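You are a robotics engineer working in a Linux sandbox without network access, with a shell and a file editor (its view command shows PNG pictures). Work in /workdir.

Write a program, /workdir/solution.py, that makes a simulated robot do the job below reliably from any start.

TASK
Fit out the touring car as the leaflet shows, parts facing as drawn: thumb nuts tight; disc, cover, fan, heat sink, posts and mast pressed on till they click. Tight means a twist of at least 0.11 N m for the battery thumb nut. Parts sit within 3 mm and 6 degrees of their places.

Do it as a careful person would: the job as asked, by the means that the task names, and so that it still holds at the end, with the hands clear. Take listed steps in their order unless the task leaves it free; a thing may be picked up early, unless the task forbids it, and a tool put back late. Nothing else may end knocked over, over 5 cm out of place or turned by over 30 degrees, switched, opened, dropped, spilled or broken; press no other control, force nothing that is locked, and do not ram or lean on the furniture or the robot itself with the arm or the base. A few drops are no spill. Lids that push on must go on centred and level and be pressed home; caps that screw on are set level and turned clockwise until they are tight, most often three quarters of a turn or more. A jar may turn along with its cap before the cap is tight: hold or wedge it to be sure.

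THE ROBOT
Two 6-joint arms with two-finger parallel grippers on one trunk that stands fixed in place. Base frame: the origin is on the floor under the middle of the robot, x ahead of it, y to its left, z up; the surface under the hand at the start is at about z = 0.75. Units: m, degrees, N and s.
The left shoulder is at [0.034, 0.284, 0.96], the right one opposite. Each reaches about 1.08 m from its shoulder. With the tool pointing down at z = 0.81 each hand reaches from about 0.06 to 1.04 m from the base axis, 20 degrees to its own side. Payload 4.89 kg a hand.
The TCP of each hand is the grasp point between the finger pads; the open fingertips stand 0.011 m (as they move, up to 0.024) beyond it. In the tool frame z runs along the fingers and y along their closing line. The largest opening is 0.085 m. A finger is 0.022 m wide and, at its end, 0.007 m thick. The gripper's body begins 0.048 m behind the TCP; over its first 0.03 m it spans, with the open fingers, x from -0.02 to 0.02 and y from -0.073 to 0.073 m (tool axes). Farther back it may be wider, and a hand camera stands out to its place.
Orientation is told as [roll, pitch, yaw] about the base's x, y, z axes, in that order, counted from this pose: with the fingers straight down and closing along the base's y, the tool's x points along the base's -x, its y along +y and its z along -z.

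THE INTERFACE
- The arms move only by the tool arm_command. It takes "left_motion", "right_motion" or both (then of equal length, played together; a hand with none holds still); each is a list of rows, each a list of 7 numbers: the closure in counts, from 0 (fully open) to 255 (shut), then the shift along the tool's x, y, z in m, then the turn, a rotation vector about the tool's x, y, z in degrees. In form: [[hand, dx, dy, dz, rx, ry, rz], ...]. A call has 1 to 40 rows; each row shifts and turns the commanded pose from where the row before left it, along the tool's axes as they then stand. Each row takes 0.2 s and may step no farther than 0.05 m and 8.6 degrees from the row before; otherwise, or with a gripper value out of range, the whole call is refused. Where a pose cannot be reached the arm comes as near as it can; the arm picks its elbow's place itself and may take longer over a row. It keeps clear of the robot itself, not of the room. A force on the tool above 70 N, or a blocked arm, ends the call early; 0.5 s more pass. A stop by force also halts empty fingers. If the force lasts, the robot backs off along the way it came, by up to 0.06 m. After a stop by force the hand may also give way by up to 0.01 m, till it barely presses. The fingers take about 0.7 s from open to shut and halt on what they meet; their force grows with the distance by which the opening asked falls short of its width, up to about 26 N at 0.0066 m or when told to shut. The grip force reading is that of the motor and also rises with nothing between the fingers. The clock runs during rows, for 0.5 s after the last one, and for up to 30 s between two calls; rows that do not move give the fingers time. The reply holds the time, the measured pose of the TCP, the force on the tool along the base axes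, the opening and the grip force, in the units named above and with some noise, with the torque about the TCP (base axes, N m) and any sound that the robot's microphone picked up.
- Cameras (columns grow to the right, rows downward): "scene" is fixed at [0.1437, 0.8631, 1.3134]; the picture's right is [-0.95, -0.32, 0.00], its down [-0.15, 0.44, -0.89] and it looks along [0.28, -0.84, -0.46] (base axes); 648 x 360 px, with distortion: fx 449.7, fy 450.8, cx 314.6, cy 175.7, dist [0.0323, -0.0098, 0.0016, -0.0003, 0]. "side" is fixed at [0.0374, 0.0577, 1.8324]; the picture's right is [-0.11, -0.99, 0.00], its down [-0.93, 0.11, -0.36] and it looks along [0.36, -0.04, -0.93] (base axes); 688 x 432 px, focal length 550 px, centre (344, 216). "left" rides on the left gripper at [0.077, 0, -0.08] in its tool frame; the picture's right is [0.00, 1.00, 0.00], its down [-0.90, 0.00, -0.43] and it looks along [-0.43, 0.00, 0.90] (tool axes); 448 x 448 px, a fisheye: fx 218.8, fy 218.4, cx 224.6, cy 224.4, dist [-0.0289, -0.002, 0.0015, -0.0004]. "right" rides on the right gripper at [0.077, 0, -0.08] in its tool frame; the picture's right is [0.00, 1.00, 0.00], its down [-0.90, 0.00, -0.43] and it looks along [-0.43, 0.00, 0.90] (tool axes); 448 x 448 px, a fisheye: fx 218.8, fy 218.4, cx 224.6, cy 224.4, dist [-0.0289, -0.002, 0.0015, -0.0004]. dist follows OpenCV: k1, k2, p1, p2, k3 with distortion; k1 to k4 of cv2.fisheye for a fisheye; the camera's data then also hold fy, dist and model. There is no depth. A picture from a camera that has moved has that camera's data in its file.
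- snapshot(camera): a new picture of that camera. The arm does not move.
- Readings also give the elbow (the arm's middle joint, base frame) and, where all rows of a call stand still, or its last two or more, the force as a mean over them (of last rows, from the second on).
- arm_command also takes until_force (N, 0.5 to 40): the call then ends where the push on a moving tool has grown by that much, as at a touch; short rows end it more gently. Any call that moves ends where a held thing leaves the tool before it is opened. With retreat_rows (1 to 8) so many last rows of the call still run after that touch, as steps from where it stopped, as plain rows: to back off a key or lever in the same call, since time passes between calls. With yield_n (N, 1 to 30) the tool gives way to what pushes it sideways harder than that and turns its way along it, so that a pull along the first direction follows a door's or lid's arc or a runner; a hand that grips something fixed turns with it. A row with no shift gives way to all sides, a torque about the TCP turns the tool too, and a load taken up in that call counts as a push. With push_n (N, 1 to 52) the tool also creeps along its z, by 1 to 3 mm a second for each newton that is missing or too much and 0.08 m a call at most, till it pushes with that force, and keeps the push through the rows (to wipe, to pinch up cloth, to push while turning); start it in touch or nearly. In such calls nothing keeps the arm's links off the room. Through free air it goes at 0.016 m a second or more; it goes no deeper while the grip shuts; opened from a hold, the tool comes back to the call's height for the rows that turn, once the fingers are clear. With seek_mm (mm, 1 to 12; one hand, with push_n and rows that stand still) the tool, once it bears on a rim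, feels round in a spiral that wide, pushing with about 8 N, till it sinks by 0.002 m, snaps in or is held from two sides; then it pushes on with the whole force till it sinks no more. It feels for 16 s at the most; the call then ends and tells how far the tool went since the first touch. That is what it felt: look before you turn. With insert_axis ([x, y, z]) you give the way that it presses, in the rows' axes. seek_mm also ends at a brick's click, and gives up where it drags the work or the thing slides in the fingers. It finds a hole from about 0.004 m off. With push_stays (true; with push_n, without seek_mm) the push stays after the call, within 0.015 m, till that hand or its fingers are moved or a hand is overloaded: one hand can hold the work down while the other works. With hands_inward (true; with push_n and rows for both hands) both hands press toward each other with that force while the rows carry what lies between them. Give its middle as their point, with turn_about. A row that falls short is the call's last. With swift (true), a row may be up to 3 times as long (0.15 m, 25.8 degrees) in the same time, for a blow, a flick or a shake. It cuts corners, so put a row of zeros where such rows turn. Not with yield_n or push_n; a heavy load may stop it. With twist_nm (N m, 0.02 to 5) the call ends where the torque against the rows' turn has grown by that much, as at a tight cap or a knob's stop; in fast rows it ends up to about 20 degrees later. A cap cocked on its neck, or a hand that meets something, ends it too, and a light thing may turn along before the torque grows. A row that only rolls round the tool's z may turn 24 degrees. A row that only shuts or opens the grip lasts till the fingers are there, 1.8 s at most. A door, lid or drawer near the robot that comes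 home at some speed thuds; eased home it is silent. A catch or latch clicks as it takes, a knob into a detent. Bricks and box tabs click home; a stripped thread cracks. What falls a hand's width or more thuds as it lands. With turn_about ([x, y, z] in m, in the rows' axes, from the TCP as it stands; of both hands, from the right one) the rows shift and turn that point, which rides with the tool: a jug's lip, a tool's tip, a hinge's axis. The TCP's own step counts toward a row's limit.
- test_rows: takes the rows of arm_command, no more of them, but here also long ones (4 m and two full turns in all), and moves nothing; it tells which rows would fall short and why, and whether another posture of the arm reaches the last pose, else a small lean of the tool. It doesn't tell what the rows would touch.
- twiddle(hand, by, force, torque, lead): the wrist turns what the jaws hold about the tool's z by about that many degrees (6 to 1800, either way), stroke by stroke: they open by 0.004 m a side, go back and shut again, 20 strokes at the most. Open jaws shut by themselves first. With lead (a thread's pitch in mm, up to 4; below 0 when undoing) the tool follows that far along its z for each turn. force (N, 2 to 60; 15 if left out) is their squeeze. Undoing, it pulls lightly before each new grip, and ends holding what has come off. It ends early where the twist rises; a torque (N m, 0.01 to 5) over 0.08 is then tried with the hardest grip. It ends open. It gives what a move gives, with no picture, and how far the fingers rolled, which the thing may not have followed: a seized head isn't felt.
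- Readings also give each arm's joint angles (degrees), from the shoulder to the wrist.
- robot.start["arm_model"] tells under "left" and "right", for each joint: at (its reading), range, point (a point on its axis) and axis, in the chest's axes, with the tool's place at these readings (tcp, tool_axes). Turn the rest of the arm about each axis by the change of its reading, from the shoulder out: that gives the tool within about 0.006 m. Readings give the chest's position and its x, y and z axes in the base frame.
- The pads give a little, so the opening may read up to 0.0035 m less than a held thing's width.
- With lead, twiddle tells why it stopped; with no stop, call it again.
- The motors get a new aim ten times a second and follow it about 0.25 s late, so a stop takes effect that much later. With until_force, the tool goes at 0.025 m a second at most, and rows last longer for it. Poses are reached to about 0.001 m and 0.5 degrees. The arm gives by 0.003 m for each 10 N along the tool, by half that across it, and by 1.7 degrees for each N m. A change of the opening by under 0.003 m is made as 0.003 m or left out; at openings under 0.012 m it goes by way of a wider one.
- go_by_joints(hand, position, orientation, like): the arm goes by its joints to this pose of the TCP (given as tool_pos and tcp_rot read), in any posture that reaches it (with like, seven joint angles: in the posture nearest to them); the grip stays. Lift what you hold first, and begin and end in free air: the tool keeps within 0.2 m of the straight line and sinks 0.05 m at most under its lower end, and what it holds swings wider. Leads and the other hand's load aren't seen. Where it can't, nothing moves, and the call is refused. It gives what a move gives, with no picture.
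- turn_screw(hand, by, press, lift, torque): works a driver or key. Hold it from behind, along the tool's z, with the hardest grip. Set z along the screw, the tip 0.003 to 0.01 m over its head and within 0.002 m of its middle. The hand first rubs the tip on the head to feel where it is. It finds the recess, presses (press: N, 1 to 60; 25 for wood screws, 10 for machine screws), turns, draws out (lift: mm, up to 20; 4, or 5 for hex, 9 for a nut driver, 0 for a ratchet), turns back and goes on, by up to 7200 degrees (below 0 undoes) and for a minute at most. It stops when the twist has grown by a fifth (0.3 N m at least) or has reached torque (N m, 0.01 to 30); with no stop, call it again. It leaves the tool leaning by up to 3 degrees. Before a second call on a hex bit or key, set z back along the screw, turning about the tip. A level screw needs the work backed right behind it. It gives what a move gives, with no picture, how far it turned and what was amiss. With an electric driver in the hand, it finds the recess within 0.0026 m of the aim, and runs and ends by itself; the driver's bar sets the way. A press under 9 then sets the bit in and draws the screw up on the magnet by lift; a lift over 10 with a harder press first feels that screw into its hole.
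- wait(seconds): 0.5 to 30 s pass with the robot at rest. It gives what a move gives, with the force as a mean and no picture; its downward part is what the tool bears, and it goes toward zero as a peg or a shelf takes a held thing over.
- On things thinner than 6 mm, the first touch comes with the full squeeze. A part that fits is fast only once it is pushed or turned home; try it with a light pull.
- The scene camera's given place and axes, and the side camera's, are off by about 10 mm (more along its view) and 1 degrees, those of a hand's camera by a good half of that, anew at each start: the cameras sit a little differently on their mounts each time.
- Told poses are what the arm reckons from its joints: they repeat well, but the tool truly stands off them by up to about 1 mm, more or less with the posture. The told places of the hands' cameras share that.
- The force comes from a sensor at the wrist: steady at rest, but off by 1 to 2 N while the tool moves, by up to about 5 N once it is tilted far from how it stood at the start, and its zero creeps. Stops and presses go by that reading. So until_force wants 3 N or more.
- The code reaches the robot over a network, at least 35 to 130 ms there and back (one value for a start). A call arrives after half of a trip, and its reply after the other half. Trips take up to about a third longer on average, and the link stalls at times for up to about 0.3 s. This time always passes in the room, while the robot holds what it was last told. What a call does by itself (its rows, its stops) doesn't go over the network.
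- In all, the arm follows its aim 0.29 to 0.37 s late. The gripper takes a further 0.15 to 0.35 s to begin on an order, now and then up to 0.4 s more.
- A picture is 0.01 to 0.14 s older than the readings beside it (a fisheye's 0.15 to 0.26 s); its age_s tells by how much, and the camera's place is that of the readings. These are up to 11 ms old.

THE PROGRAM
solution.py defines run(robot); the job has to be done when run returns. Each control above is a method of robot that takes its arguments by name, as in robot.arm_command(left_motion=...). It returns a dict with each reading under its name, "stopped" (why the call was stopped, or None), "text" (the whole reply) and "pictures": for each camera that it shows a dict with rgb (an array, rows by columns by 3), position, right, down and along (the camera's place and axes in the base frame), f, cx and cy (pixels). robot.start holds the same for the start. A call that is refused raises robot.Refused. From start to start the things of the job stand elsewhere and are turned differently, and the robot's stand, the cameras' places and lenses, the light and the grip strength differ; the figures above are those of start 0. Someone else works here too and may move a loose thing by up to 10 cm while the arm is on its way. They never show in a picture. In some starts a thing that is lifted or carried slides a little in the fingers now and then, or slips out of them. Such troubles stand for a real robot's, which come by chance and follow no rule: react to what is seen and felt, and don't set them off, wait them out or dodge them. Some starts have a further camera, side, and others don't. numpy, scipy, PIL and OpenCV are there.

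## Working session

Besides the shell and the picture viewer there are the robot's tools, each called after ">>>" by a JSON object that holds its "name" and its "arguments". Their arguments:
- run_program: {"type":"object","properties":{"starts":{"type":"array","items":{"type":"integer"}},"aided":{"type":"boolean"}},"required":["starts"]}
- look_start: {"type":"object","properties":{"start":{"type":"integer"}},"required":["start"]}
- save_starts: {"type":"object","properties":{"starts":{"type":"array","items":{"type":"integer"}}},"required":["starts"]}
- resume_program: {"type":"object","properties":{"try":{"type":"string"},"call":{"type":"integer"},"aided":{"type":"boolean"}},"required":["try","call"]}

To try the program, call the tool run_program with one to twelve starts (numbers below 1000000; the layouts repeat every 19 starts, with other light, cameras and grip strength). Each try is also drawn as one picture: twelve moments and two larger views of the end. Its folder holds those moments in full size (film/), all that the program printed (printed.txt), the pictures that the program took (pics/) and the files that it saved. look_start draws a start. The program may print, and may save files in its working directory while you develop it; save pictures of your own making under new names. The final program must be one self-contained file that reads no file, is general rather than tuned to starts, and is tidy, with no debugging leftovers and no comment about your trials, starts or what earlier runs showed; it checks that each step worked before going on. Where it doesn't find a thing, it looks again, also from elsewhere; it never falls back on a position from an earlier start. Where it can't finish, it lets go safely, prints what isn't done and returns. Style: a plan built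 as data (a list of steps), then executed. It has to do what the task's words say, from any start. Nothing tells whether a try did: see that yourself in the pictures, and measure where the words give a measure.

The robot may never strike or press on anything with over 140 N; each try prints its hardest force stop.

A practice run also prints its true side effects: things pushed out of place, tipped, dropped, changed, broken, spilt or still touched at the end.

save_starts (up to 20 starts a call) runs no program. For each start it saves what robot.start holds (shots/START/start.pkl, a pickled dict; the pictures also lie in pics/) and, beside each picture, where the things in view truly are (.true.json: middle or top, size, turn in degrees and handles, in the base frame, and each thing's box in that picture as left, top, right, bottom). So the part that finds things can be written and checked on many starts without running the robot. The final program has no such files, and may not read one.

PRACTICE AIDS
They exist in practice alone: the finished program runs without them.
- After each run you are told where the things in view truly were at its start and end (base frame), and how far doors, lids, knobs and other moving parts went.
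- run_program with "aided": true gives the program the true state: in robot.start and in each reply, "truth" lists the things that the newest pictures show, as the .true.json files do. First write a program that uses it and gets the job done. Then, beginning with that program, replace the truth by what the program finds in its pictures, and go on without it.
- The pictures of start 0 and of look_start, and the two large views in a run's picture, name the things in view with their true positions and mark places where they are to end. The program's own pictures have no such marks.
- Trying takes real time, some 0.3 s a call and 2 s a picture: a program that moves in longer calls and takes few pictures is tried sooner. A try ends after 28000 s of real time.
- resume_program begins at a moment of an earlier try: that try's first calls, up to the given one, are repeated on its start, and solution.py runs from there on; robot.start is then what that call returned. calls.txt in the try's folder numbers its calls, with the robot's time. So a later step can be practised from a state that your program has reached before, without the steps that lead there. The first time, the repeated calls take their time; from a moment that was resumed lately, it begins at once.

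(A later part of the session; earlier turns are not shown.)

```bash
cd /workdir; cat src/45_search.py src/55_calibration.py
```

```text
# ---------------------------------------------------------------------------------------------
# Finding parts
# ---------------------------------------------------------------------------------------------

SIGHT_LINES = Rotation.random(150, random_state=0).apply(Z)
FACES_UP = [SAME, turn(X, 180), turn(X, 90), turn(X, -90), turn(Y, 90), turn(Y, -90)]
# The share of its edges that a find needs, a view's say against a mark, and the seeds for each part.
SEARCH_ROUNDS = (0.57, 2, 1), (0.55, 2, 2), (0.5, 1, 2), (0.44, 0.4, 3), (0.42, 0.2, 4), (0.36, 1, 4)
# The shares of its edges with which a part counts as seen from close by, and as seen beyond doubt.
SEEN, PLAIN = 0.34, 0.55


class Skin:
    """Points on a kind's faces and edges, and the directions from which each is in sight."""

    def __init__(self, kind, count):
        solid = kind.solid
        self.step = step = round(np.sqrt(solid.skin(solid.step)[0][:, 6].sum() / count), 1)
        rows, paints = solid.skin(step)
        self.points, self.normals, self.areas = np.float32(rows[:, :3]), np.float32(rows[:, 3:6]), rows[:, 6]
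        self.paints = np.array([list(PAINTS).index(paint) for paint in paints])
        self.open = self.in_sight(solid, self.points) | (SIGHT_LINES @ self.normals.T < 0.05)

        rows = np.float32([[*(a + share * (b - a)), *((b - a) / len(shares)), *first, *second]
                           for prism in solid.prisms for a, b, first, second in prism.edges() if length(b - a) > 0.6
                           for shares in [spread(length(b - a) / (1.3 * step))] for share in shares])
        rows = rows[solid.outermost(rows[:, :3], -0.3)]
        self.rims, self.runs, self.faces = rows[:, :3], rows[:, 3:6], (rows[:, 6:9], rows[:, 9:])
        self.sharp = (self.faces[0] * self.faces[1]).sum(1) < 0.8
        self.rims_open = self.in_sight(solid, self.rims + 0.7 * unit(sum(self.faces)))

    @staticmethod
    def in_sight(solid, points):
        return np.array([~hidden(500 * line, points, [(solid, SAME)]) for line in SIGHT_LINES])

    def likeness(self, poses, evidence):
        """For each pose, the summed log odds of the pixels that the part would cover, and their number."""
        rotations, places = np.float32(poses[:, :3, :3]), np.float32(poses[:, None, :3, 3])
        points = self.points @ rotations.transpose(0, 2, 1) + places
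        total = count = 0
        for witness in evidence:
            odds, seen, distances = witness.weigh(points, self.paints)
            eyes = ((np.float32(witness.view.eye) - places) @ rotations)[:, 0]
            facing = np.maximum(eyes @ self.normals.T - (self.points * self.normals).sum(1), 0)
            pixels = facing * (seen & self.open[(eyes @ SIGHT_LINES.T).argmax(1)]) / distances ** 3
            weights = self.areas * witness.view.focal.prod()
            total, count = total + (pixels * odds) @ weights, count + pixels @ weights
        return total, count

    def score(self, poses, evidence, doubt):
        """How well each pose agrees with the colours and edges in the views; doubt is what an edge costs."""
        rotations, places = np.float32(poses[:, :3, :3]), np.float32(poses[:, None, :3, 3])
        points, runs = (rows @ rotations.transpose(0, 2, 1) for rows in (self.rims, self.runs))
        points += places
        total = self.likeness(poses, evidence)[0] / 25
        for witness in evidence:
            eyes = ((np.float32(witness.view.eye) - places) @ rotations)[:, 0]
            first, second = (eyes @ normals.T > (self.rims * normals).sum(1) for normals in self.faces)
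            drawn = ((first != second) | (self.sharp & first)) & self.rims_open[(eyes @ SIGHT_LINES.T).argmax(1)]
            shown, lengths = witness.trace(points[drawn], runs[drawn])
            total += np.bincount(np.nonzero(drawn)[0], (shown - doubt) * lengths, len(poses))
        return total


skin_of = lru_cache(maxsize=None)(Skin)


def nearest_like(kind, pose, other):
    """The pose of a part that looks the same as this one and is turned the least from another."""
    return min((pose @ like for like in kind.turns), key=lambda turned: angle_between(turned, other))


def alike(kind, a, b):
    """The angle between two poses of a part, leaving out the turns that keep its shape."""
    return angle_between(nearest_like(kind, a, b), b)


def distinct(kind, poses):
    kept = []
    for pose in poses:
        if all(alike(kind, pose, other) > 12 or length((pose - other)[:3, 3]) > 3 for other in kept):
            kept.append(pose)
    return kept


@lru_cache(maxsize=None)
def resting_turns(kind):
    """The distinct ways in which a part can lie with one of its axes upright."""
    turns = [turn(Z, heading) @ face_up for heading, face_up in product(range(0, 360, 20), FACES_UP)]
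    return np.array(distinct(kind, [pose for pose in turns
                                    if kind is MAST or np.ptp(moved(pose, kind.solid.corners)[:, 2]) < 62]))


def squared(kind, pose):
    """The like pose of a round part in which its x axis is level."""
    if kind.axis is None:
        return pose
    level = np.cross(pose[:3, :3] @ kind.axis, Z)
    return pose @ turn(kind.axis, signed_angle(X, level @ pose[:3, :3], kind.axis)) if length(level) > 0.2 else pose


def lettered(kind, pose, views):
    """The like pose of a round part in which its lettering lies where the views show it."""
    angles = np.arange(-180, 180)
    normals = np.c_[np.sin(np.radians(angles)), 0 * angles, np.cos(np.radians(angles))]
    letters = np.any([(angles >= start) & (angles <= end) for start, end in kind.lettering], 0)
    rows = np.array([-11, -10, -6.5, -5.5, -4.5, -3.5, 1, 2])
    points, votes = moved(pose, 18 * normals[:, None] + rows[:, None] * Y), np.zeros(len(angles))
    for view in views:
        red, green, _ = np.moveaxis(view.sample(view.project(points)), -1, 0)
        plain = [0, 1, -2, -1]
        contrast = (red[:, 2:-2].mean(1) - red[:, plain].mean(1)) / ((green - red)[:, plain].mean(1) + 20)
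        facing = (unit(view.eye - points[:, 4]) * (normals @ pose[:3, :3].T)).sum(1)
        clear = (facing > 0.3) & ((green - red)[:, plain].mean(1) > 15) & ~hidden(view.eye, points[:, 4], [view.hand])
        votes += clear * facing * (np.clip(contrast / 0.3, 0, 1) - 0.4)
    scores = np.array([votes @ np.roll(letters, angle) for angle in angles])
    best = angles[scores > scores.max() - 0.8]
    return pose @ turn(Y, np.degrees(np.angle(np.exp(1j * np.radians(best)).sum())))


@dataclass
class Fit:
    """A pose with what speaks for it: the log odds of its pixels and the edges found, and their counts."""
    pose: np.ndarray
    odds: float
    pixels: float
    found: float
    edges: float

    @property
    def score(self):
        return self.odds / 25 + 2.5 * self.found - 1.15 * self.edges

    @property
    def support(self):
        return self.found / (self.edges + 10) * (self.odds > 0)


@dataclass
class Finder:
    """Fits a kind of part to some views, among known things and on a floor of known heights."""
    kind: Kind
    evidence: list
    things: list
    floor: object = ground

    def gaps_below(self, poses):
        points = np.vstack([skin_of(self.kind, 250).points, self.kind.solid.corners])
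        points = points @ poses[:, :3, :3].transpose(0, 2, 1) + poses[:, None, :3, 3]
        return (points[..., 2] - self.floor(points)).min(1)

    def climb(self, poses, steps, doubt, tries=10):
        """Improve each pose by random steps that shrink; tell the poses, the best first."""
        skin, count = skin_of(self.kind, 250), len(poses)
        levers = np.array([length(np.cross(skin.points, axis)).max() for axis in (X, Y, Z)])
        for step in steps:
            trials = np.repeat(poses, tries, 0)
            twists = RANDOM.normal(0, step, (len(trials), 6)) * (RANDOM.random((len(trials), 6)) < 0.5)
            twists[::tries] = 0
            trials[:, :3, 3] += (trials[:, :3, :3] @ twists[:, :3, None])[..., 0]
            trials[:, :3, :3] = trials[:, :3, :3] @ Rotation.from_rotvec(twists[:, 3:] / levers).as_matrix()
            gaps = self.gaps_below(trials)
            trials[:, 2, 3] -= np.where(np.arange(len(trials)) % tries > tries / 3, gaps, np.minimum(gaps, 0))
            scores = skin.score(trials, self.evidence, doubt).reshape(count, tries)
            poses = trials[np.arange(count) * tries + scores.argmax(1)]
        return poses[np.argsort(-scores.max(1))]

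    def likely_poses(self, place, count):
        """Some poses near a place that fit the views, the best first."""
        turns, radius = resting_turns(self.kind), self.kind.solid.radius
        poses, step = np.repeat(turns, 700 // len(turns), 0), 2.5 + 0.1 * radius
        poses[:, :3, 3] = place + RANDOM.normal(0, 2 + 0.2 * radius, (len(poses), 3))
        poses[:, 2, 3] -= self.gaps_below(poses)
        scores = skin_of(self.kind, 250).score(poses, self.evidence, 0.1).reshape(len(turns), -1)
        poses = poses.reshape(len(turns), -1, 4, 4)[np.arange(len(turns)), scores.argmax(1)]
        poses = self.climb(poses[np.argsort(-scores.max(1))[:4 * count]], np.geomspace(step, step / 2, 6), 0.1)
        return self.climb(poses[:count], np.geomspace(step * 0.7, 0.4, 22), 0.25)

    def polish(self, pose, spreads=(2.0, 1.2, 0.8), **bounds):
        """Lay a pose on the edges in the views, and judge it."""
        def screens(view):
            return self.things + [view.hand, (BOARD_TOP, SAME)]

        solid, views = self.kind.solid, [witness.view for witness in self.evidence]
        pose = refine(solid, pose, views, screens, spreads, **bounds)
        (odds,), (pixels,) = skin_of(self.kind, 1200).likeness(pose[None], self.evidence)
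        found, edges = np.sum([Contour(view, solid, pose, screens(view), 2).support() for view in views], 0)
        return Fit(pose, odds, pixels, found, edges)

    def locate(self, expected):
        """The best fit near an expected pose, after comparing it with the same shape turned over and about."""
        kind = self.kind
        poses = distinct(kind, self.likely_poses(expected[:3, 3], 8))[:3]
        turned = distinct(kind, [poses[0] @ spin @ face_up for face_up in FACES_UP for spin in FOUR_WAYS])[1:]
        poses += list(self.climb(np.array(turned), np.geomspace(2, 0.4, 8), 0.3)[:3])
        fits = [self.polish(pose) for pose in distinct(kind, poses) + [expected]]
        least = max(fit.support for fit in fits) - 0.3
        best = max((fit for fit in fits if fit.support > least), key=lambda fit: fit.score)
        if kind.twin is None:
            return best
        return max((best, self.polish(best.pose @ kind.twin, ())),
                   key=lambda fit: fit.found - 0.3 * fit.edges + 4 * (alike(kind, fit.pose, expected) < 45))


def witnesses(evidence, place, count):
    """The views that show a place best."""
    def merit(witness):
        *_, seen, distances = witness.lookup(place + 12 * np.array([0 * X, X, -X, Y, -Y]))
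        return seen.mean() / distances[0] ** 2

    return [witness for witness in sorted(evidence, key=merit, reverse=True)[:count] if merit(witness) > 0]


def overlaps(kind, pose, things):
    """Whether a part in this pose would stand partly inside something else."""
    points = moved(pose, skin_of(kind, 250).points)
    return any((solid.clearance(moved(inverse(other), points)) < -2).mean() > 0.06 for solid, other in things)


def plan_grid(xs, ys, z):
    return np.stack(np.meshgrid(xs, ys, [z], indexing="ij"), -1)[:, :, 0]


def mark_maps(evidence, paints, dissent, floor, step=3.0):
    """A plan of the table and how strongly the views show each paint there; dissent caps one view's say against."""
    plan = plan_grid(np.arange(*TABLE[0], step), np.arange(-380, TABLE[1][1] + 20, step), 0)
    indices, heights, maps = np.array([list(PAINTS).index(paint) for paint in paints]), floor(plan + 200 * Z), []
    for height in (6, 18, 45):
        plan[..., 2] = heights + height
        votes, counts = np.zeros((len(paints), *plan.shape[:2]), np.float32), np.ones(plan.shape[:2], np.float32)
        for witness in evidence:
            near = length(plan - witness.view.eye) < 400
            odds, seen, _ = witness.weigh(np.float32(plan[near]), indices[:, None])
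            votes[:, near] += seen * np.maximum(odds, -dissent)
            counts[near] += seen
        maps.append(np.maximum(votes / counts, 0))
    plan[..., 2] = heights + 10
    return plan, dict(zip(paints, np.max(maps, 0)))


def peaks(votes, size):
    """The cells of the strongest patches of about a size (in cells) on a map."""
    smooth = cv2.GaussianBlur(votes, (0, 0), size / 4)
    cells = np.argwhere((smooth == cv2.dilate(smooth, np.ones((2 * int(size / 2) + 1,) * 2))) & (smooth > 0.02))
    return sorted(map(tuple, cells), key=lambda cell: -smooth[cell])[:20]


def find_parts(scene, views, floor=ground, rounds=SEARCH_ROUNDS):
    """Give the missing parts the poses that explain the most of the views, the plainest finds first."""
    evidence, queue, tried = [Evidence(view, scene.things()) for view in views], [], []

    def consider(kind, place):
        tried.append((kind, place))
        finder = Finder(kind, witnesses(evidence, place, 5), scene.things(), floor)
        if finder.evidence:
            queue.append((finder.polish(finder.likely_poses(place, 5)[0], (1.5, 0.8)), kind, finder.evidence))

    for least, dissent, seeds in rounds:
        missing = [part for part in scene.parts if part.pose is None]
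        kinds = [part.kind for part in missing]
        if not kinds:
            break
        plan, maps = mark_maps(evidence, sorted({paint for kind in kinds for paint in kind.marks}), dissent, floor)
        for kind in dict.fromkeys(kinds):
            for paint in kind.marks[:seeds]:
                places = [plan[cell] for cell in peaks(maps[paint], kind.solid.radius / 3)]
                places = [place for place in places if all(k is not kind or length(place - p) > 9 for k, p in tried)]
                for place in places[:kinds.count(kind) * seeds]:
                    consider(kind, place)
        doubtful = []
        while queue:
            entry = fit, kind, near = queue.pop(int(np.argmax([entry[0].score for entry in queue])))
            part = next((part for part in missing if part.kind is kind and part.pose is None), None)
            left = skin_of(kind, 1200).likeness(fit.pose[None], near)[1][0] / (fit.pixels + 1)
            if part is None or left < 0.5 or overlaps(kind, fit.pose, scene.things()):
                continue
            if sum(length(fit.pose[:3, 3] - place) < size for place, size in part.mirages) > (fit.support > PLAIN):
                continue
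            if fit.support < least:
                doubtful.append(entry)
                continue
            part.pose = nearest_like(kind, fit.pose, SAME)
            for witness in evidence:
                witness.set_aside(kind.solid, fit.pose)
        queue += doubtful
# ---------------------------------------------------------------------------------------------
# Finding the bench, and how each camera sits on its hand
# ---------------------------------------------------------------------------------------------

BOARD_HEIGHT = 766.0


def rough_bench(views, step=6.0):
    """The bench's pose in the base frame: where a blue board on a wooden table fits the views best."""
    grid = plan_grid(np.arange(-500, 1700, step), np.arange(-1100, 1100, step), BOARD_HEIGHT)
    blueness = np.zeros(grid.shape[:2], np.float32)
    for view in views:
        pixels = view.project(grid)
        colours = view.sample(pixels)
        brightness = colours.mean(-1)
        tint = (colours[..., 2] - colours[..., 0]) / (3 * brightness + 60)
        seen = view.covers(pixels, 0.02) & (brightness > 0.5 * np.percentile(view.rgb, 75))
        blueness += seen * np.clip((tint + 0.05) / 0.08, -1, 1)
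    reach, fits = np.arange(-600, 600, step), []
    for heading in np.arange(0, 360, 1.5):
        local = moved(turn(Z, -heading), plan_grid(reach, reach, 0))
        wood = within(local, ((-520, 420), (-230, TABLE[1][1]))) & ~within(local, MAT)
        board = within(local, BOARD) & ~within(local, ((-160, 200), (-110, 95)))
        pattern = (1.0 * board - (wood & ~within(local, BOARD))).astype(np.float32)
        _, score, _, (j, i) = cv2.minMaxLoc(cv2.matchTemplate(blueness, pattern, cv2.TM_CCORR))
        fits.append((score, heading, i, j))
    _, heading, i, j = max(fits)
    return placed(turn(Z, heading), grid[i, j] + (600, 600, 0))


def calibrate(arm, views, solids, spreads):
    """Fit an arm's view of the bench and its camera's mount; tell what share of the edges agree."""
    stiffness = np.diag(1 / np.square([5, 5, 10, 0.8, 0.8, 0.8, 40, 40, 3, 0.02, 0.02, 5]))
    for spread_px in spreads:
        contours, jacobians, reach = [], [], 2 * spread_px + 1
        for view, solid in product(views, solids):
            contour = Contour(view, solid, SAME, [view.hand, (WHEELS, SAME)], reach)
            contours.append(contour)
            jacobians.append(np.c_[-twist_jacobian(contour, view.camera), twist_jacobian(contour, SAME)])
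        for view in views[:6] if spread_px < 2 else []:
            contour = Contour(view, finger_pads(view.opening), view.tool, (), reach)
            contours.append(contour)
            jacobians.append(np.pad(-twist_jacobian(contour, view.camera), ((0, 0), (0, 6))))
        bench = inverse(arm.base)
        level = placed(turn(Z, signed_angle(X, bench[:3, 0], Z)), (*bench[:2, 3], BOARD_HEIGHT))
        pull = stiffness @ np.r_[twist_between(arm.mount, CAMERA_MOUNT), twist_between(bench, level)]
        change, _ = solve_steps(contours, jacobians, stiffness, pull, spread_px * np.array([1, 0.8, 0.7, 0.7]))
        arm.mount, arm.base = twisted(arm.mount, change[:6]), inverse(twisted(bench, change[6:]))
    found, total = np.sum([contour.support() for contour in contours], 0)
    return found / total


def calibrate_roughly(arm, views):
    """Calibrate from several offsets, since the table's edge runs close beside the board's, and keep the best."""
    fits, base = [], arm.base
    for offset in (0 * X, X, -X, Y, -Y, 2 * Y):
        arm.base, arm.mount = shift(*9 * offset) @ base, CAMERA_MOUNT
        calibrate(arm, views, [BOARD_TOP], (9, 6, 3))
        fits.append((calibrate(arm, views, [BOARD_TOP, BAY_TOPS], (1.5, 1.0)), arm.base, arm.mount))
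    _, arm.base, arm.mount = max(fits, key=lambda fit: fit[0])


def calibrate_finely(arm, views):
    """Calibrate from several offsets, since edges that are a bay's wall apart look alike, and keep the best."""
    best = 0, arm.base, arm.mount
    for offset in (0 * X, X, -X, Y, -Y, X, -X):
        arm.base, arm.mount = shift(*BAY_WALL * offset) @ best[1], best[2]
        agreement = calibrate(arm, views, [BOARD_TOP, BAY_TOPS], (1.5, 1.0, 0.8))
        if agreement > best[0]:
            best = agreement, arm.base, arm.mount
    agreement, arm.base, arm.mount = best
    return agreement


def find_leaflet(views):
    """The pose of the leaflet on its stand behind the board: a white sheet on a darker table."""
    def border(inset):
        corners = np.array([(-211, 200), (-211, 0), (211, 0), (211, 200)]) + inset * np.array(
            [(1, 0), (1, 1), (-1, 1), (-1, 0)])
        flat = np.vstack([np.linspace(a, b, 14) for a, b in zip(corners, corners[1:])])
        return moved(LEAFLET.prisms[0].frame, np.c_[flat, 0 * flat[:, 0]])

    headings = np.array([turn(Z, heading) for heading in range(-36, 37, 3)])
    places = plan_grid(range(-240, 240, 12), range(-330, -110, 10), TABLE_TOP + 3).reshape(-1, 3)
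    scores = np.zeros((len(headings), len(places)))
    for view in views:
        paleness = view.rgb.min(2).astype(np.float32)
        paleness = cv2.blur(np.minimum(paleness / np.percentile(paleness, 95), 1), (5, 5))
        for heading, row in zip(headings, scores):
            inner, outer = (view.project(places[:, None] + moved(heading, border(inset))) for inset in (12, -12))
            row += ((view.sample(inner, paleness) - view.sample(outer, paleness)) * view.covers(outer, 0.03)).sum(1)
    best_heading, best_place = np.unravel_index(scores.argmax(), scores.shape)
    return refine(LEAFLET, placed(headings[best_heading], places[best_place]), views,
                  lambda view: [view.hand, (CAR, SAME)], (5, 3, 1.5), (20, 20, 0.3, 0.1, 0.1, 5))
```

```bash
cd /workdir; cat src/40_arm.py; cat tmp/stuck.py; cat tmp/offv.py; cat tmp/off.py; cat tmp/pics.py
```

```text
# ---------------------------------------------------------------------------------------------
# The arms
# ---------------------------------------------------------------------------------------------

HAND_DOWN = turn(Y, 180)
TRUNK = Solid([box("dark", (-200, 150), 1100, (0, 960))])
ROW_SHIFT, ROW_TURN, ROW_COUNT = 45.0, 8.2, 40
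# How far the arm gives for each newton on the tool.
GIVE = 0.35


class Trouble(Exception):
    """Something did not go as planned."""


def signed_angle(a, b, axis):
    return np.degrees(np.arctan2(np.cross(a, b) @ axis, a @ b - (a @ axis) * (b @ axis)))


def wrapped(angle, middle=0.0):
    return (angle - middle + 180) % 360 - 180 + middle


class Linkage:
    """The six joints of an arm in the base frame, kept in the posture that they start in."""

    def __init__(self, model, chest):
        self.used = used = [i for i, (low, high) in enumerate(model["range"]) if high > low]
        self.angles, self.ranges = np.array(model["at"])[used], np.array(model["range"])[used]
        self.axes = unit(np.array(model["axis"])[used] @ chest[:3, :3].T)
        self.points = moved(chest, 1000 * np.array(model["point"])[used])
        self.tool = chest @ pose_of(np.transpose(model["tool_axes"]), 1000 * np.array(model["tcp"]))
        self.wrist = self.points[4] + self.axes[4] * ((self.points[5] - self.points[4]) @ self.axes[4])

    def joint(self, index, change):
        return shift(*self.points[index]) @ turn(self.axes[index], change) @ shift(*-self.points[index])

    def solve(self, tool, slack):
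        """The joint angles for a tool pose and the places of elbow and wrist, or None."""
        axes, points, motion = self.axes, self.points, tool @ inverse(self.tool)
        up, across, wrist = axes[0], axes[1], moved(motion, self.wrist)
        reach = (wrist - points[0]) * (1, 1, 0)
        aside = (self.wrist - points[0]) @ across / length(reach)
        if abs(aside) > 0.8:
            return None
        ahead = np.cross(across, Z)
        first = signed_angle(ahead, reach, up) - up[2] * np.degrees(np.arcsin(aside))
        swung = inverse(self.joint(0, first)) @ motion
        last_axis = swung[:3, :3] @ axes[5]
        fifth_axis = unit(np.cross(across, last_axis)) * np.sign(np.cross(across, axes[5]) @ axes[4])
        pitch = signed_angle(axes[4], fifth_axis, across)
        fourth_point = moved(swung, self.wrist) + turn(across, pitch)[:3, :3] @ (points[3] - self.wrist)
        upper, lower, span = (v - (v @ across) * across for v in
                              (points[2] - points[1], points[3] - points[2], fourth_point - points[1]))
        cosine = (span @ span - upper @ upper - lower @ lower) / (2 * length(upper) * length(lower))
        if abs(cosine) > 0.99 - slack / 500:
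            return None
        third = np.degrees(np.arccos(cosine)) - signed_angle(upper, lower, across)
        second = signed_angle(upper + turn(across, third)[:3, :3] @ lower, span, across)
        levelled = inverse(turn(across, pitch)) @ swung
        fifth = signed_angle(axes[5], levelled[:3, :3] @ axes[5], axes[4])
        sixth = signed_angle(axes[4], (inverse(turn(axes[4], fifth)) @ levelled)[:3, :3] @ axes[4], axes[5])
        changes = np.array([first, second, third, second + third - pitch, fifth, sixth])
        angles = wrapped(self.angles + changes, self.ranges.mean(1))
        if (angles < self.ranges[:, 0] + slack).any() or (angles > self.ranges[:, 1] - slack).any():
            return None
        elbow = moved(self.joint(1, second), points[2])
        return angles, np.vstack([moved(self.joint(0, first), np.array([elbow, fourth_point])), wrist])


class Arm:
    """One arm with its hand and camera. Its poses are in the bench's frame, as it sees that."""

    def __init__(self, robot, side):
        self.robot, self.side, self.reading = robot, side, robot.start
        chest = pose_of(np.transpose(robot.start["chest axes"]), 1000 * np.array(robot.start["chest position"]))
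        self.linkage = Linkage(robot.start["arm_model"][side], chest)
        self.base, self.mount, self.palette = SAME, CAMERA_MOUNT, None
        self.counts, self.snaps = counts_for(self.opening), 0

    def read(self, name):
        return np.array(self.reading[f"{self.side}_{name}"], float)

    @property
    def tool(self):
        rotation = Rotation.from_euler("xyz", self.read("tcp_rot"), degrees=True).as_matrix()
        return self.base @ pose_of(rotation, 1000 * self.read("tool_pos")) @ HAND_DOWN

    @property
    def opening(self):
        return 1000 * float(self.read("width"))

    @property
    def gripping(self):
        return self.opening > 1 and self.read("finger_force") > 1.2

    @property
    def upthrust(self):
        return self.read("contact_force")[2]

    def posture(self, tool, slack):
        """The joint angles for a tool pose and the places of elbow and wrist, or None."""
        solution = self.linkage.solve(inverse(self.base) @ tool, slack)
        return solution and (solution[0], moved(self.base, solution[1]))

    @property
    def shoulder(self):
        return moved(self.base, self.linkage.points[0])

    @property
    def angles(self):
        return self.read("joint angles")[self.linkage.used]

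    def rows(self, way, stride=ROW_SHIFT):
        rows, here = [], self.tool
        for there in way:
            twist = twist_between(here, there)
            count = int(np.ceil(max(length(twist[:3]) / stride, length(twist[3:]) / ROW_TURN, 1e-9)))
            for done in np.arange(count) / count:
                step = twist[:3] @ turn(twist[3:], done)[:3, :3] / count / 1000
                rows.append([self.counts, *step.tolist(), *(twist[3:] / count).tolist()])
            here = there
        return rows

    def still(self, count):
        return [[self.counts] + [0.0] * 6] * count

    def call(self, control, **arguments):
        """Use one of the robot's controls, and tell why it was stopped, if it was."""
        try:
            self.reading = control(**arguments)
        except self.robot.Refused as refusal:
            raise Trouble(f"the robot refused: {refusal}") from refusal
        heard = str(self.reading.get("heard"))
        self.snaps += ("snap" in heard) - ("pop" in heard)
        DEBUG(self, arguments)
        return self.reading["stopped"]

    def send(self, rows, **options):
        for start in range(0, len(rows), ROW_COUNT):
            motion = {f"{self.side}_motion": rows[start:start + ROW_COUNT]}
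            if self.call(self.robot.arm_command, **motion, **options):
                break
        return self.reading["stopped"]

    def can_follow(self, way):
        """Whether the robot finds all of a way within this arm's reach."""
        poses = [self.tool] + way[::-int(np.ceil(len(way) / ROW_COUNT))][::-1]
        rows = [[self.counts, *(twist[:3] / 1000).tolist(), *twist[3:].tolist()]
                for twist in map(twist_between, poses, poses[1:])]
        try:
            return "fall short" not in self.robot.test_rows(**{f"{self.side}_motion": rows})["text"]
        except self.robot.Refused:
            return True

    def follow(self, way, stride=ROW_SHIFT):
        """Go through free air along the poses of a way."""
        stopped = self.send(self.rows(way, stride) + self.still(1))
        if stopped or length((self.tool - way[-1])[:3, 3]) > 6:
            note("  short", twist_between(self.tool, way[-1]), self.angles, self.reading["text"][:200])
            raise Trouble(f"the {self.side} arm did not arrive: {stopped or 'it fell short'}")

    def feel(self, *way, force=4, stride=4):
        """Go along a way, but stop at a touch; tell how far its end is then."""
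        self.send(self.rows(way, stride) + self.still(1), until_force=force)
        return length((self.tool - way[-1])[:3, 3])

    def push(self, force, **options):
        """Press straight down, and then ease off."""
        down = (-self.tool[2, :3]).tolist()
        self.send(self.still(6), push_n=force, insert_axis=down, **options)
        if self.upthrust > 5:
            self.send(self.still(4), push_n=2, insert_axis=down)

    def set_opening(self, opening):
        self.counts = counts_for(opening)
        self.send(self.still(3))

    def twiddle(self, degrees, torque, lead):
        """Screw on what is between the fingers, and tell why that ended early, if it did."""
        stopped = self.call(self.robot.twiddle, hand=self.side, by=degrees, torque=torque, lead=lead)
        self.counts = counts_for(self.opening)
        return stopped

    def picture(self):
        return View(self.robot.snapshot(camera=self.side)["pictures"][self.side], self)


from fake import *
import lib; lib.note=lambda *a:None
sys.path.insert(0,'tmp'); from t1 import cell_at, seat_of
c,p=cell_at('025_190',915); arm=c.arms[0]; pl=c.planners[arm]; beside=pl.other_links()
st=PLAN[-2]
for lean in (30,45,60):
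  for head in range(0,360,30):
    out=[]
    for flip in (0,180):
        tool=placed(turn(Z,head)@turn(Y,lean)@HAND_DOWN@turn(Z,flip),np.array(st.place)+8*Z)@shift(z=-18)
        away=retreat(tool)[-1]
        a,b,cc=pl.joints(tool) is not None, pl.joints(raised(tool,HOVER),beside,4) is not None, pl.joints(away,beside,4) is not None
        r='-'
        if a:
            try: pl.route(arm.base@PARKS['left'],20,None,[away]); r='ok'
            except Trouble as t: r=str(t)
        out.append(f'{int(a)}{int(b)}{int(cc)} {r}')
    if any(o[0]=='1' and not o.endswith('ok') for o in out): print(lean,head,out)
from off import *
# offv.py run:KIND:picno ...  fits the kind in the 3 pictures from picno on and shows them
rows=[]; dots='-n' not in sys.argv
for a in sys.argv[1:]:
    if a[0]=='-': continue
    run,kind,n=a.split(':'); kind=getattr(lib,kind); A,S,P=offline(run); G=[g for g in groups(A,P) if g[0][0]>=int(n)][:3]
    M=sum(np.eye(3)-np.outer(s,s) for _,_,s in G); c=np.linalg.lstsq(M,sum((np.eye(3)-np.outer(s,s))@e for _,e,s in G),rcond=None)[0]
    V=[view_of(g[0],A) for g in G]; th=S.things()[:4]; F=Finder(kind,[Evidence(v,th) for v in V],th,ground if c[2]<DECK_TOP else Scene([],S.leaflet).tops())
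    fit=F.locate(shift(*c)); print(a,show(fit.pose),f'support {fit.support:.2f} score {fit.score:.0f}')
    for v in V:
        im=overlay(v,[(kind.solid,fit.pose)],c,2*kind.solid.radius+20,n=200,screens=th+[v.hand],dots=dots); cv2.putText(im,a,(2,12),0,.4,(0,255,255)); rows.append(im)
sheet([rows[i:i+6] for i in range(0,len(rows),6)],'tmp/o.png')
from tools import *
import glob,json,lib
def pics_of(run):
    d=f'/workdir/runs/{run.replace("_","_start")}'
    return d,sorted((int(os.path.basename(f).split('_')[0]),os.path.basename(f)[:-4].split('_')[1],f) for f in glob.glob(d+'/pics/*.png') if f[:-4].endswith(('left','right')))
def view_of(entry,A):
    n,h,f=entry; j=json.load(open(f[:-4]+'.json')); j['rgb']=cv2.imread(f)[:,:,::-1]
    axes=np.stack([j['right'],j['down'],j['along']],1); R=Rotation.from_matrix(axes@CAMERA_MOUNT[:3,:3].T).as_matrix()
    A[h].reading={h+'_tool_pos':np.array(j['position'])-R@CAMERA_MOUNT[:3,3]/1000,h+'_width':0.085}
    v=View(j,A[h]); v.n=n; return v
def offline(run):
    """arms, scene (as surveyed), list of picture entries"""
    d,P=pics_of(run); A={h:FakeArm(h) for h in('left','right')}
    if os.path.exists(d+'/off.pkl'):
        D=pickle.load(open(d+'/off.pkl','rb'))
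        for h,a in A.items(): a.base,a.mount,pal=D['arms'][h]; a.palette=Palette.__new__(Palette); a.palette.__dict__.update(pal)
        return A,Scene([Part(KINDS[k],T) for k,T in D['parts']],D['leaflet']),P
    first=[view_of(e,A) for e in P if e[0]==0]; rest=[e for e in P if e[0]>0]
    base=inverse(rough_bench(first)); S=Scene([Part(s.kind) for s in PLAN]); survey=[]
    for a in A.values(): a.base=base
    S.leaflet=find_leaflet(first)
    for h,n in(('left',18),('right',15)):
        a=A[h]; V=[view_of(e,A) for e in [e for e in rest if e[1]==h][:n]]
        calibrate_roughly(a,V[:6]); S.leaflet=find_leaflet(first+V[:6])
        print(h,'agreement',round(calibrate_finely(a,V),2),'bench',inverse(a.base)[:3,3]); a.palette=Palette(V,S.things()); survey+=V
    find_parts(S,survey)
    pickle.dump(dict(arms={h:(a.base,a.mount,a.palette.__dict__) for h,a in A.items()},parts=[(KINDS.index(p.kind),p.pose) for p in S.parts],leaflet=S.leaflet),open(d+'/off.pkl','wb'))
    return A,S,P
def show(T): return 'None' if T is None else f'{T[:3,3].round(1)} {Rotation.from_matrix(T[:3,:3]).as_euler("xyz",degrees=True).round()}'
def groups(A,P):
    """(picture no, side, point looked at) for each picture"""
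    out=[]
    for e in P:
        if e[0]==0: continue
        j=json.load(open(e[2][:-4]+'.json')); a=A[e[1]]; eye=moved(a.base,1000*np.array(j['position'])); R=a.base[:3,:3]@np.stack([j['right'],j['down'],j['along']],1)
        s=R@CAMERA_MOUNT[:3,:3].T@turn(Y,-18)[:3,2]; out.append((e,eye,s))
    return out
if __name__=='__main__':
    for run in sys.argv[1:]:
        A,S,P=offline(run); print(run)
        for p in S.parts:
            if p.kind in(COVER,MAST,FOAM): print('  ',p.kind.name,show(p.pose))
        G=groups(A,P)[33:]; i=0; line=[]
        while i<len(G)-2:
            M=sum(np.eye(3)-np.outer(s,s) for _,_,s in G[i:i+3]); b=sum((np.eye(3)-np.outer(s,s))@e for _,e,s in G[i:i+3]); c=np.linalg.lstsq(M,b,rcond=None)[0]
            if max(length(np.cross(c-e,s)) for _,e,s in G[i:i+3])<9 and len({g[0][1] for g in G[i:i+3]})==1: line.append(f'{G[i][0][0]}{G[i][0][1][0]}({c[0]:.0f},{c[1]:.0f},{c[2]:.0f})'); i+=3
            else: line.append('.'); i+=1
        print(' '.join(line).replace('. ','.'))
import sys,glob,cv2,numpy as np,os
# pics.py run:from[:count[:stride]] ...   program's own pictures from a call number on
ims=[]
for a in sys.argv[1:]:
    p=a.split(':'); r=p[0]; c=int(p[1]); n=int(p[2]) if len(p)>2 else 3; st=int(p[3]) if len(p)>3 else 1
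    fs=sorted(glob.glob(f'/workdir/runs/{r.replace("_","_start")}/pics/*.png'),key=lambda f:int(os.path.basename(f).split('_')[0]))
    fs=fs[c:] if c<0 else [f for f in fs if int(os.path.basename(f).split('_')[0])>=c]
    for f in fs[::st][:n]:
        im=cv2.imread(f)[40:340,74:374]; im=(255*(im/255.)**0.75).astype(np.uint8); im=cv2.resize(im,(400,400),interpolation=cv2.INTER_CUBIC)
        cv2.putText(im,r+' '+os.path.basename(f)[:-4],(4,14),0,.45,(0,255,255)); ims.append(im)
while len(ims)%3: ims.append(0*ims[0])
cv2.imwrite('/workdir/tmp/o.png',np.vstack([np.hstack(ims[i:i+3]) for i in range(0,len(ims),3)]))
```

```bash
cd /workdir; ./py tmp/pics.py 033_4001:286:3 033_4001:545:3; cp tmp/o.png tmp/o1.png; ./py tmp/offv.py 033_4001:SERVO:286 033_4001:SERVO:545 033_4001:SERVO:636 033_4001:SERVO:726; cat runs/033_start4001/printed.txt | head -60
```

```text
033_4001:SERVO:286 [ 125.7 -128.2    6.2] [ -1.   2. 167.] support 0.30 score -105
033_4001:SERVO:545 [ 125.8 -128.     5.5] [ -1.   1. 168.] support 0.32 score -93
033_4001:SERVO:636 [ 126.  -127.8    5.3] [ -2.   2. 168.] support 0.31 score -104
033_4001:SERVO:726 [ 125.8 -127.9    5.5] [ -2.   1. 168.] support 0.31 score -88
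seated: the motor at x = -73, y = 32 mm on the car
seated: the speed controller at x = -25, y = 36 mm on the car
seated: the receiver at x = 21, y = 36 mm on the car
servo: it is nowhere to be seen
servo: it is nowhere to be seen
servo: it is nowhere to be seen
servo: it is nowhere to be seen
servo: it is nowhere to be seen
servo: it cannot be made out
servo: it cannot be made out
clicked on: the heat sink at x = -73, y = 32 mm on the car
clicked on: the fan at x = -25, y = 36 mm on the car
clicked on: the cover at x = 21, y = 36 mm on the car
seated: the foam bumper at x = 191.6, y = 0 mm on the car
seated: the transponder at x = 85, y = -36 mm on the car
seated: the battery at x = 0, y = -33 mm on the car
seated: the bumper plate at x = 184, y = 0 mm on the car
seated: the strap at x = 0, y = -33 mm on the car
tight: the thumb nut at x = 60, y = -33 mm on the car
tight: the thumb nut at x = -60, y = -33 mm on the car
clicked on: the mast at x = -87, y = -49 mm on the car
clicked on: the post at x = 184, y = 30 mm on the car
clicked on: the post at x = 184, y = -30 mm on the car
post: it did not click on
clicked on: the post at x = -150, y = 28 mm on the car
clicked on: the post at x = -150, y = -28 mm on the car
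servo: it is nowhere to be seen
servo: it cannot be made out
servo: it is nowhere to be seen
servo: it cannot be made out
servo: it cannot be made out
servo: it is nowhere to be seen
servo: it is nowhere to be seen
not done: the servo at x = 72, y = 36 mm on the car
not done: the disc at x = 81.8, y = 36 mm on the car
```

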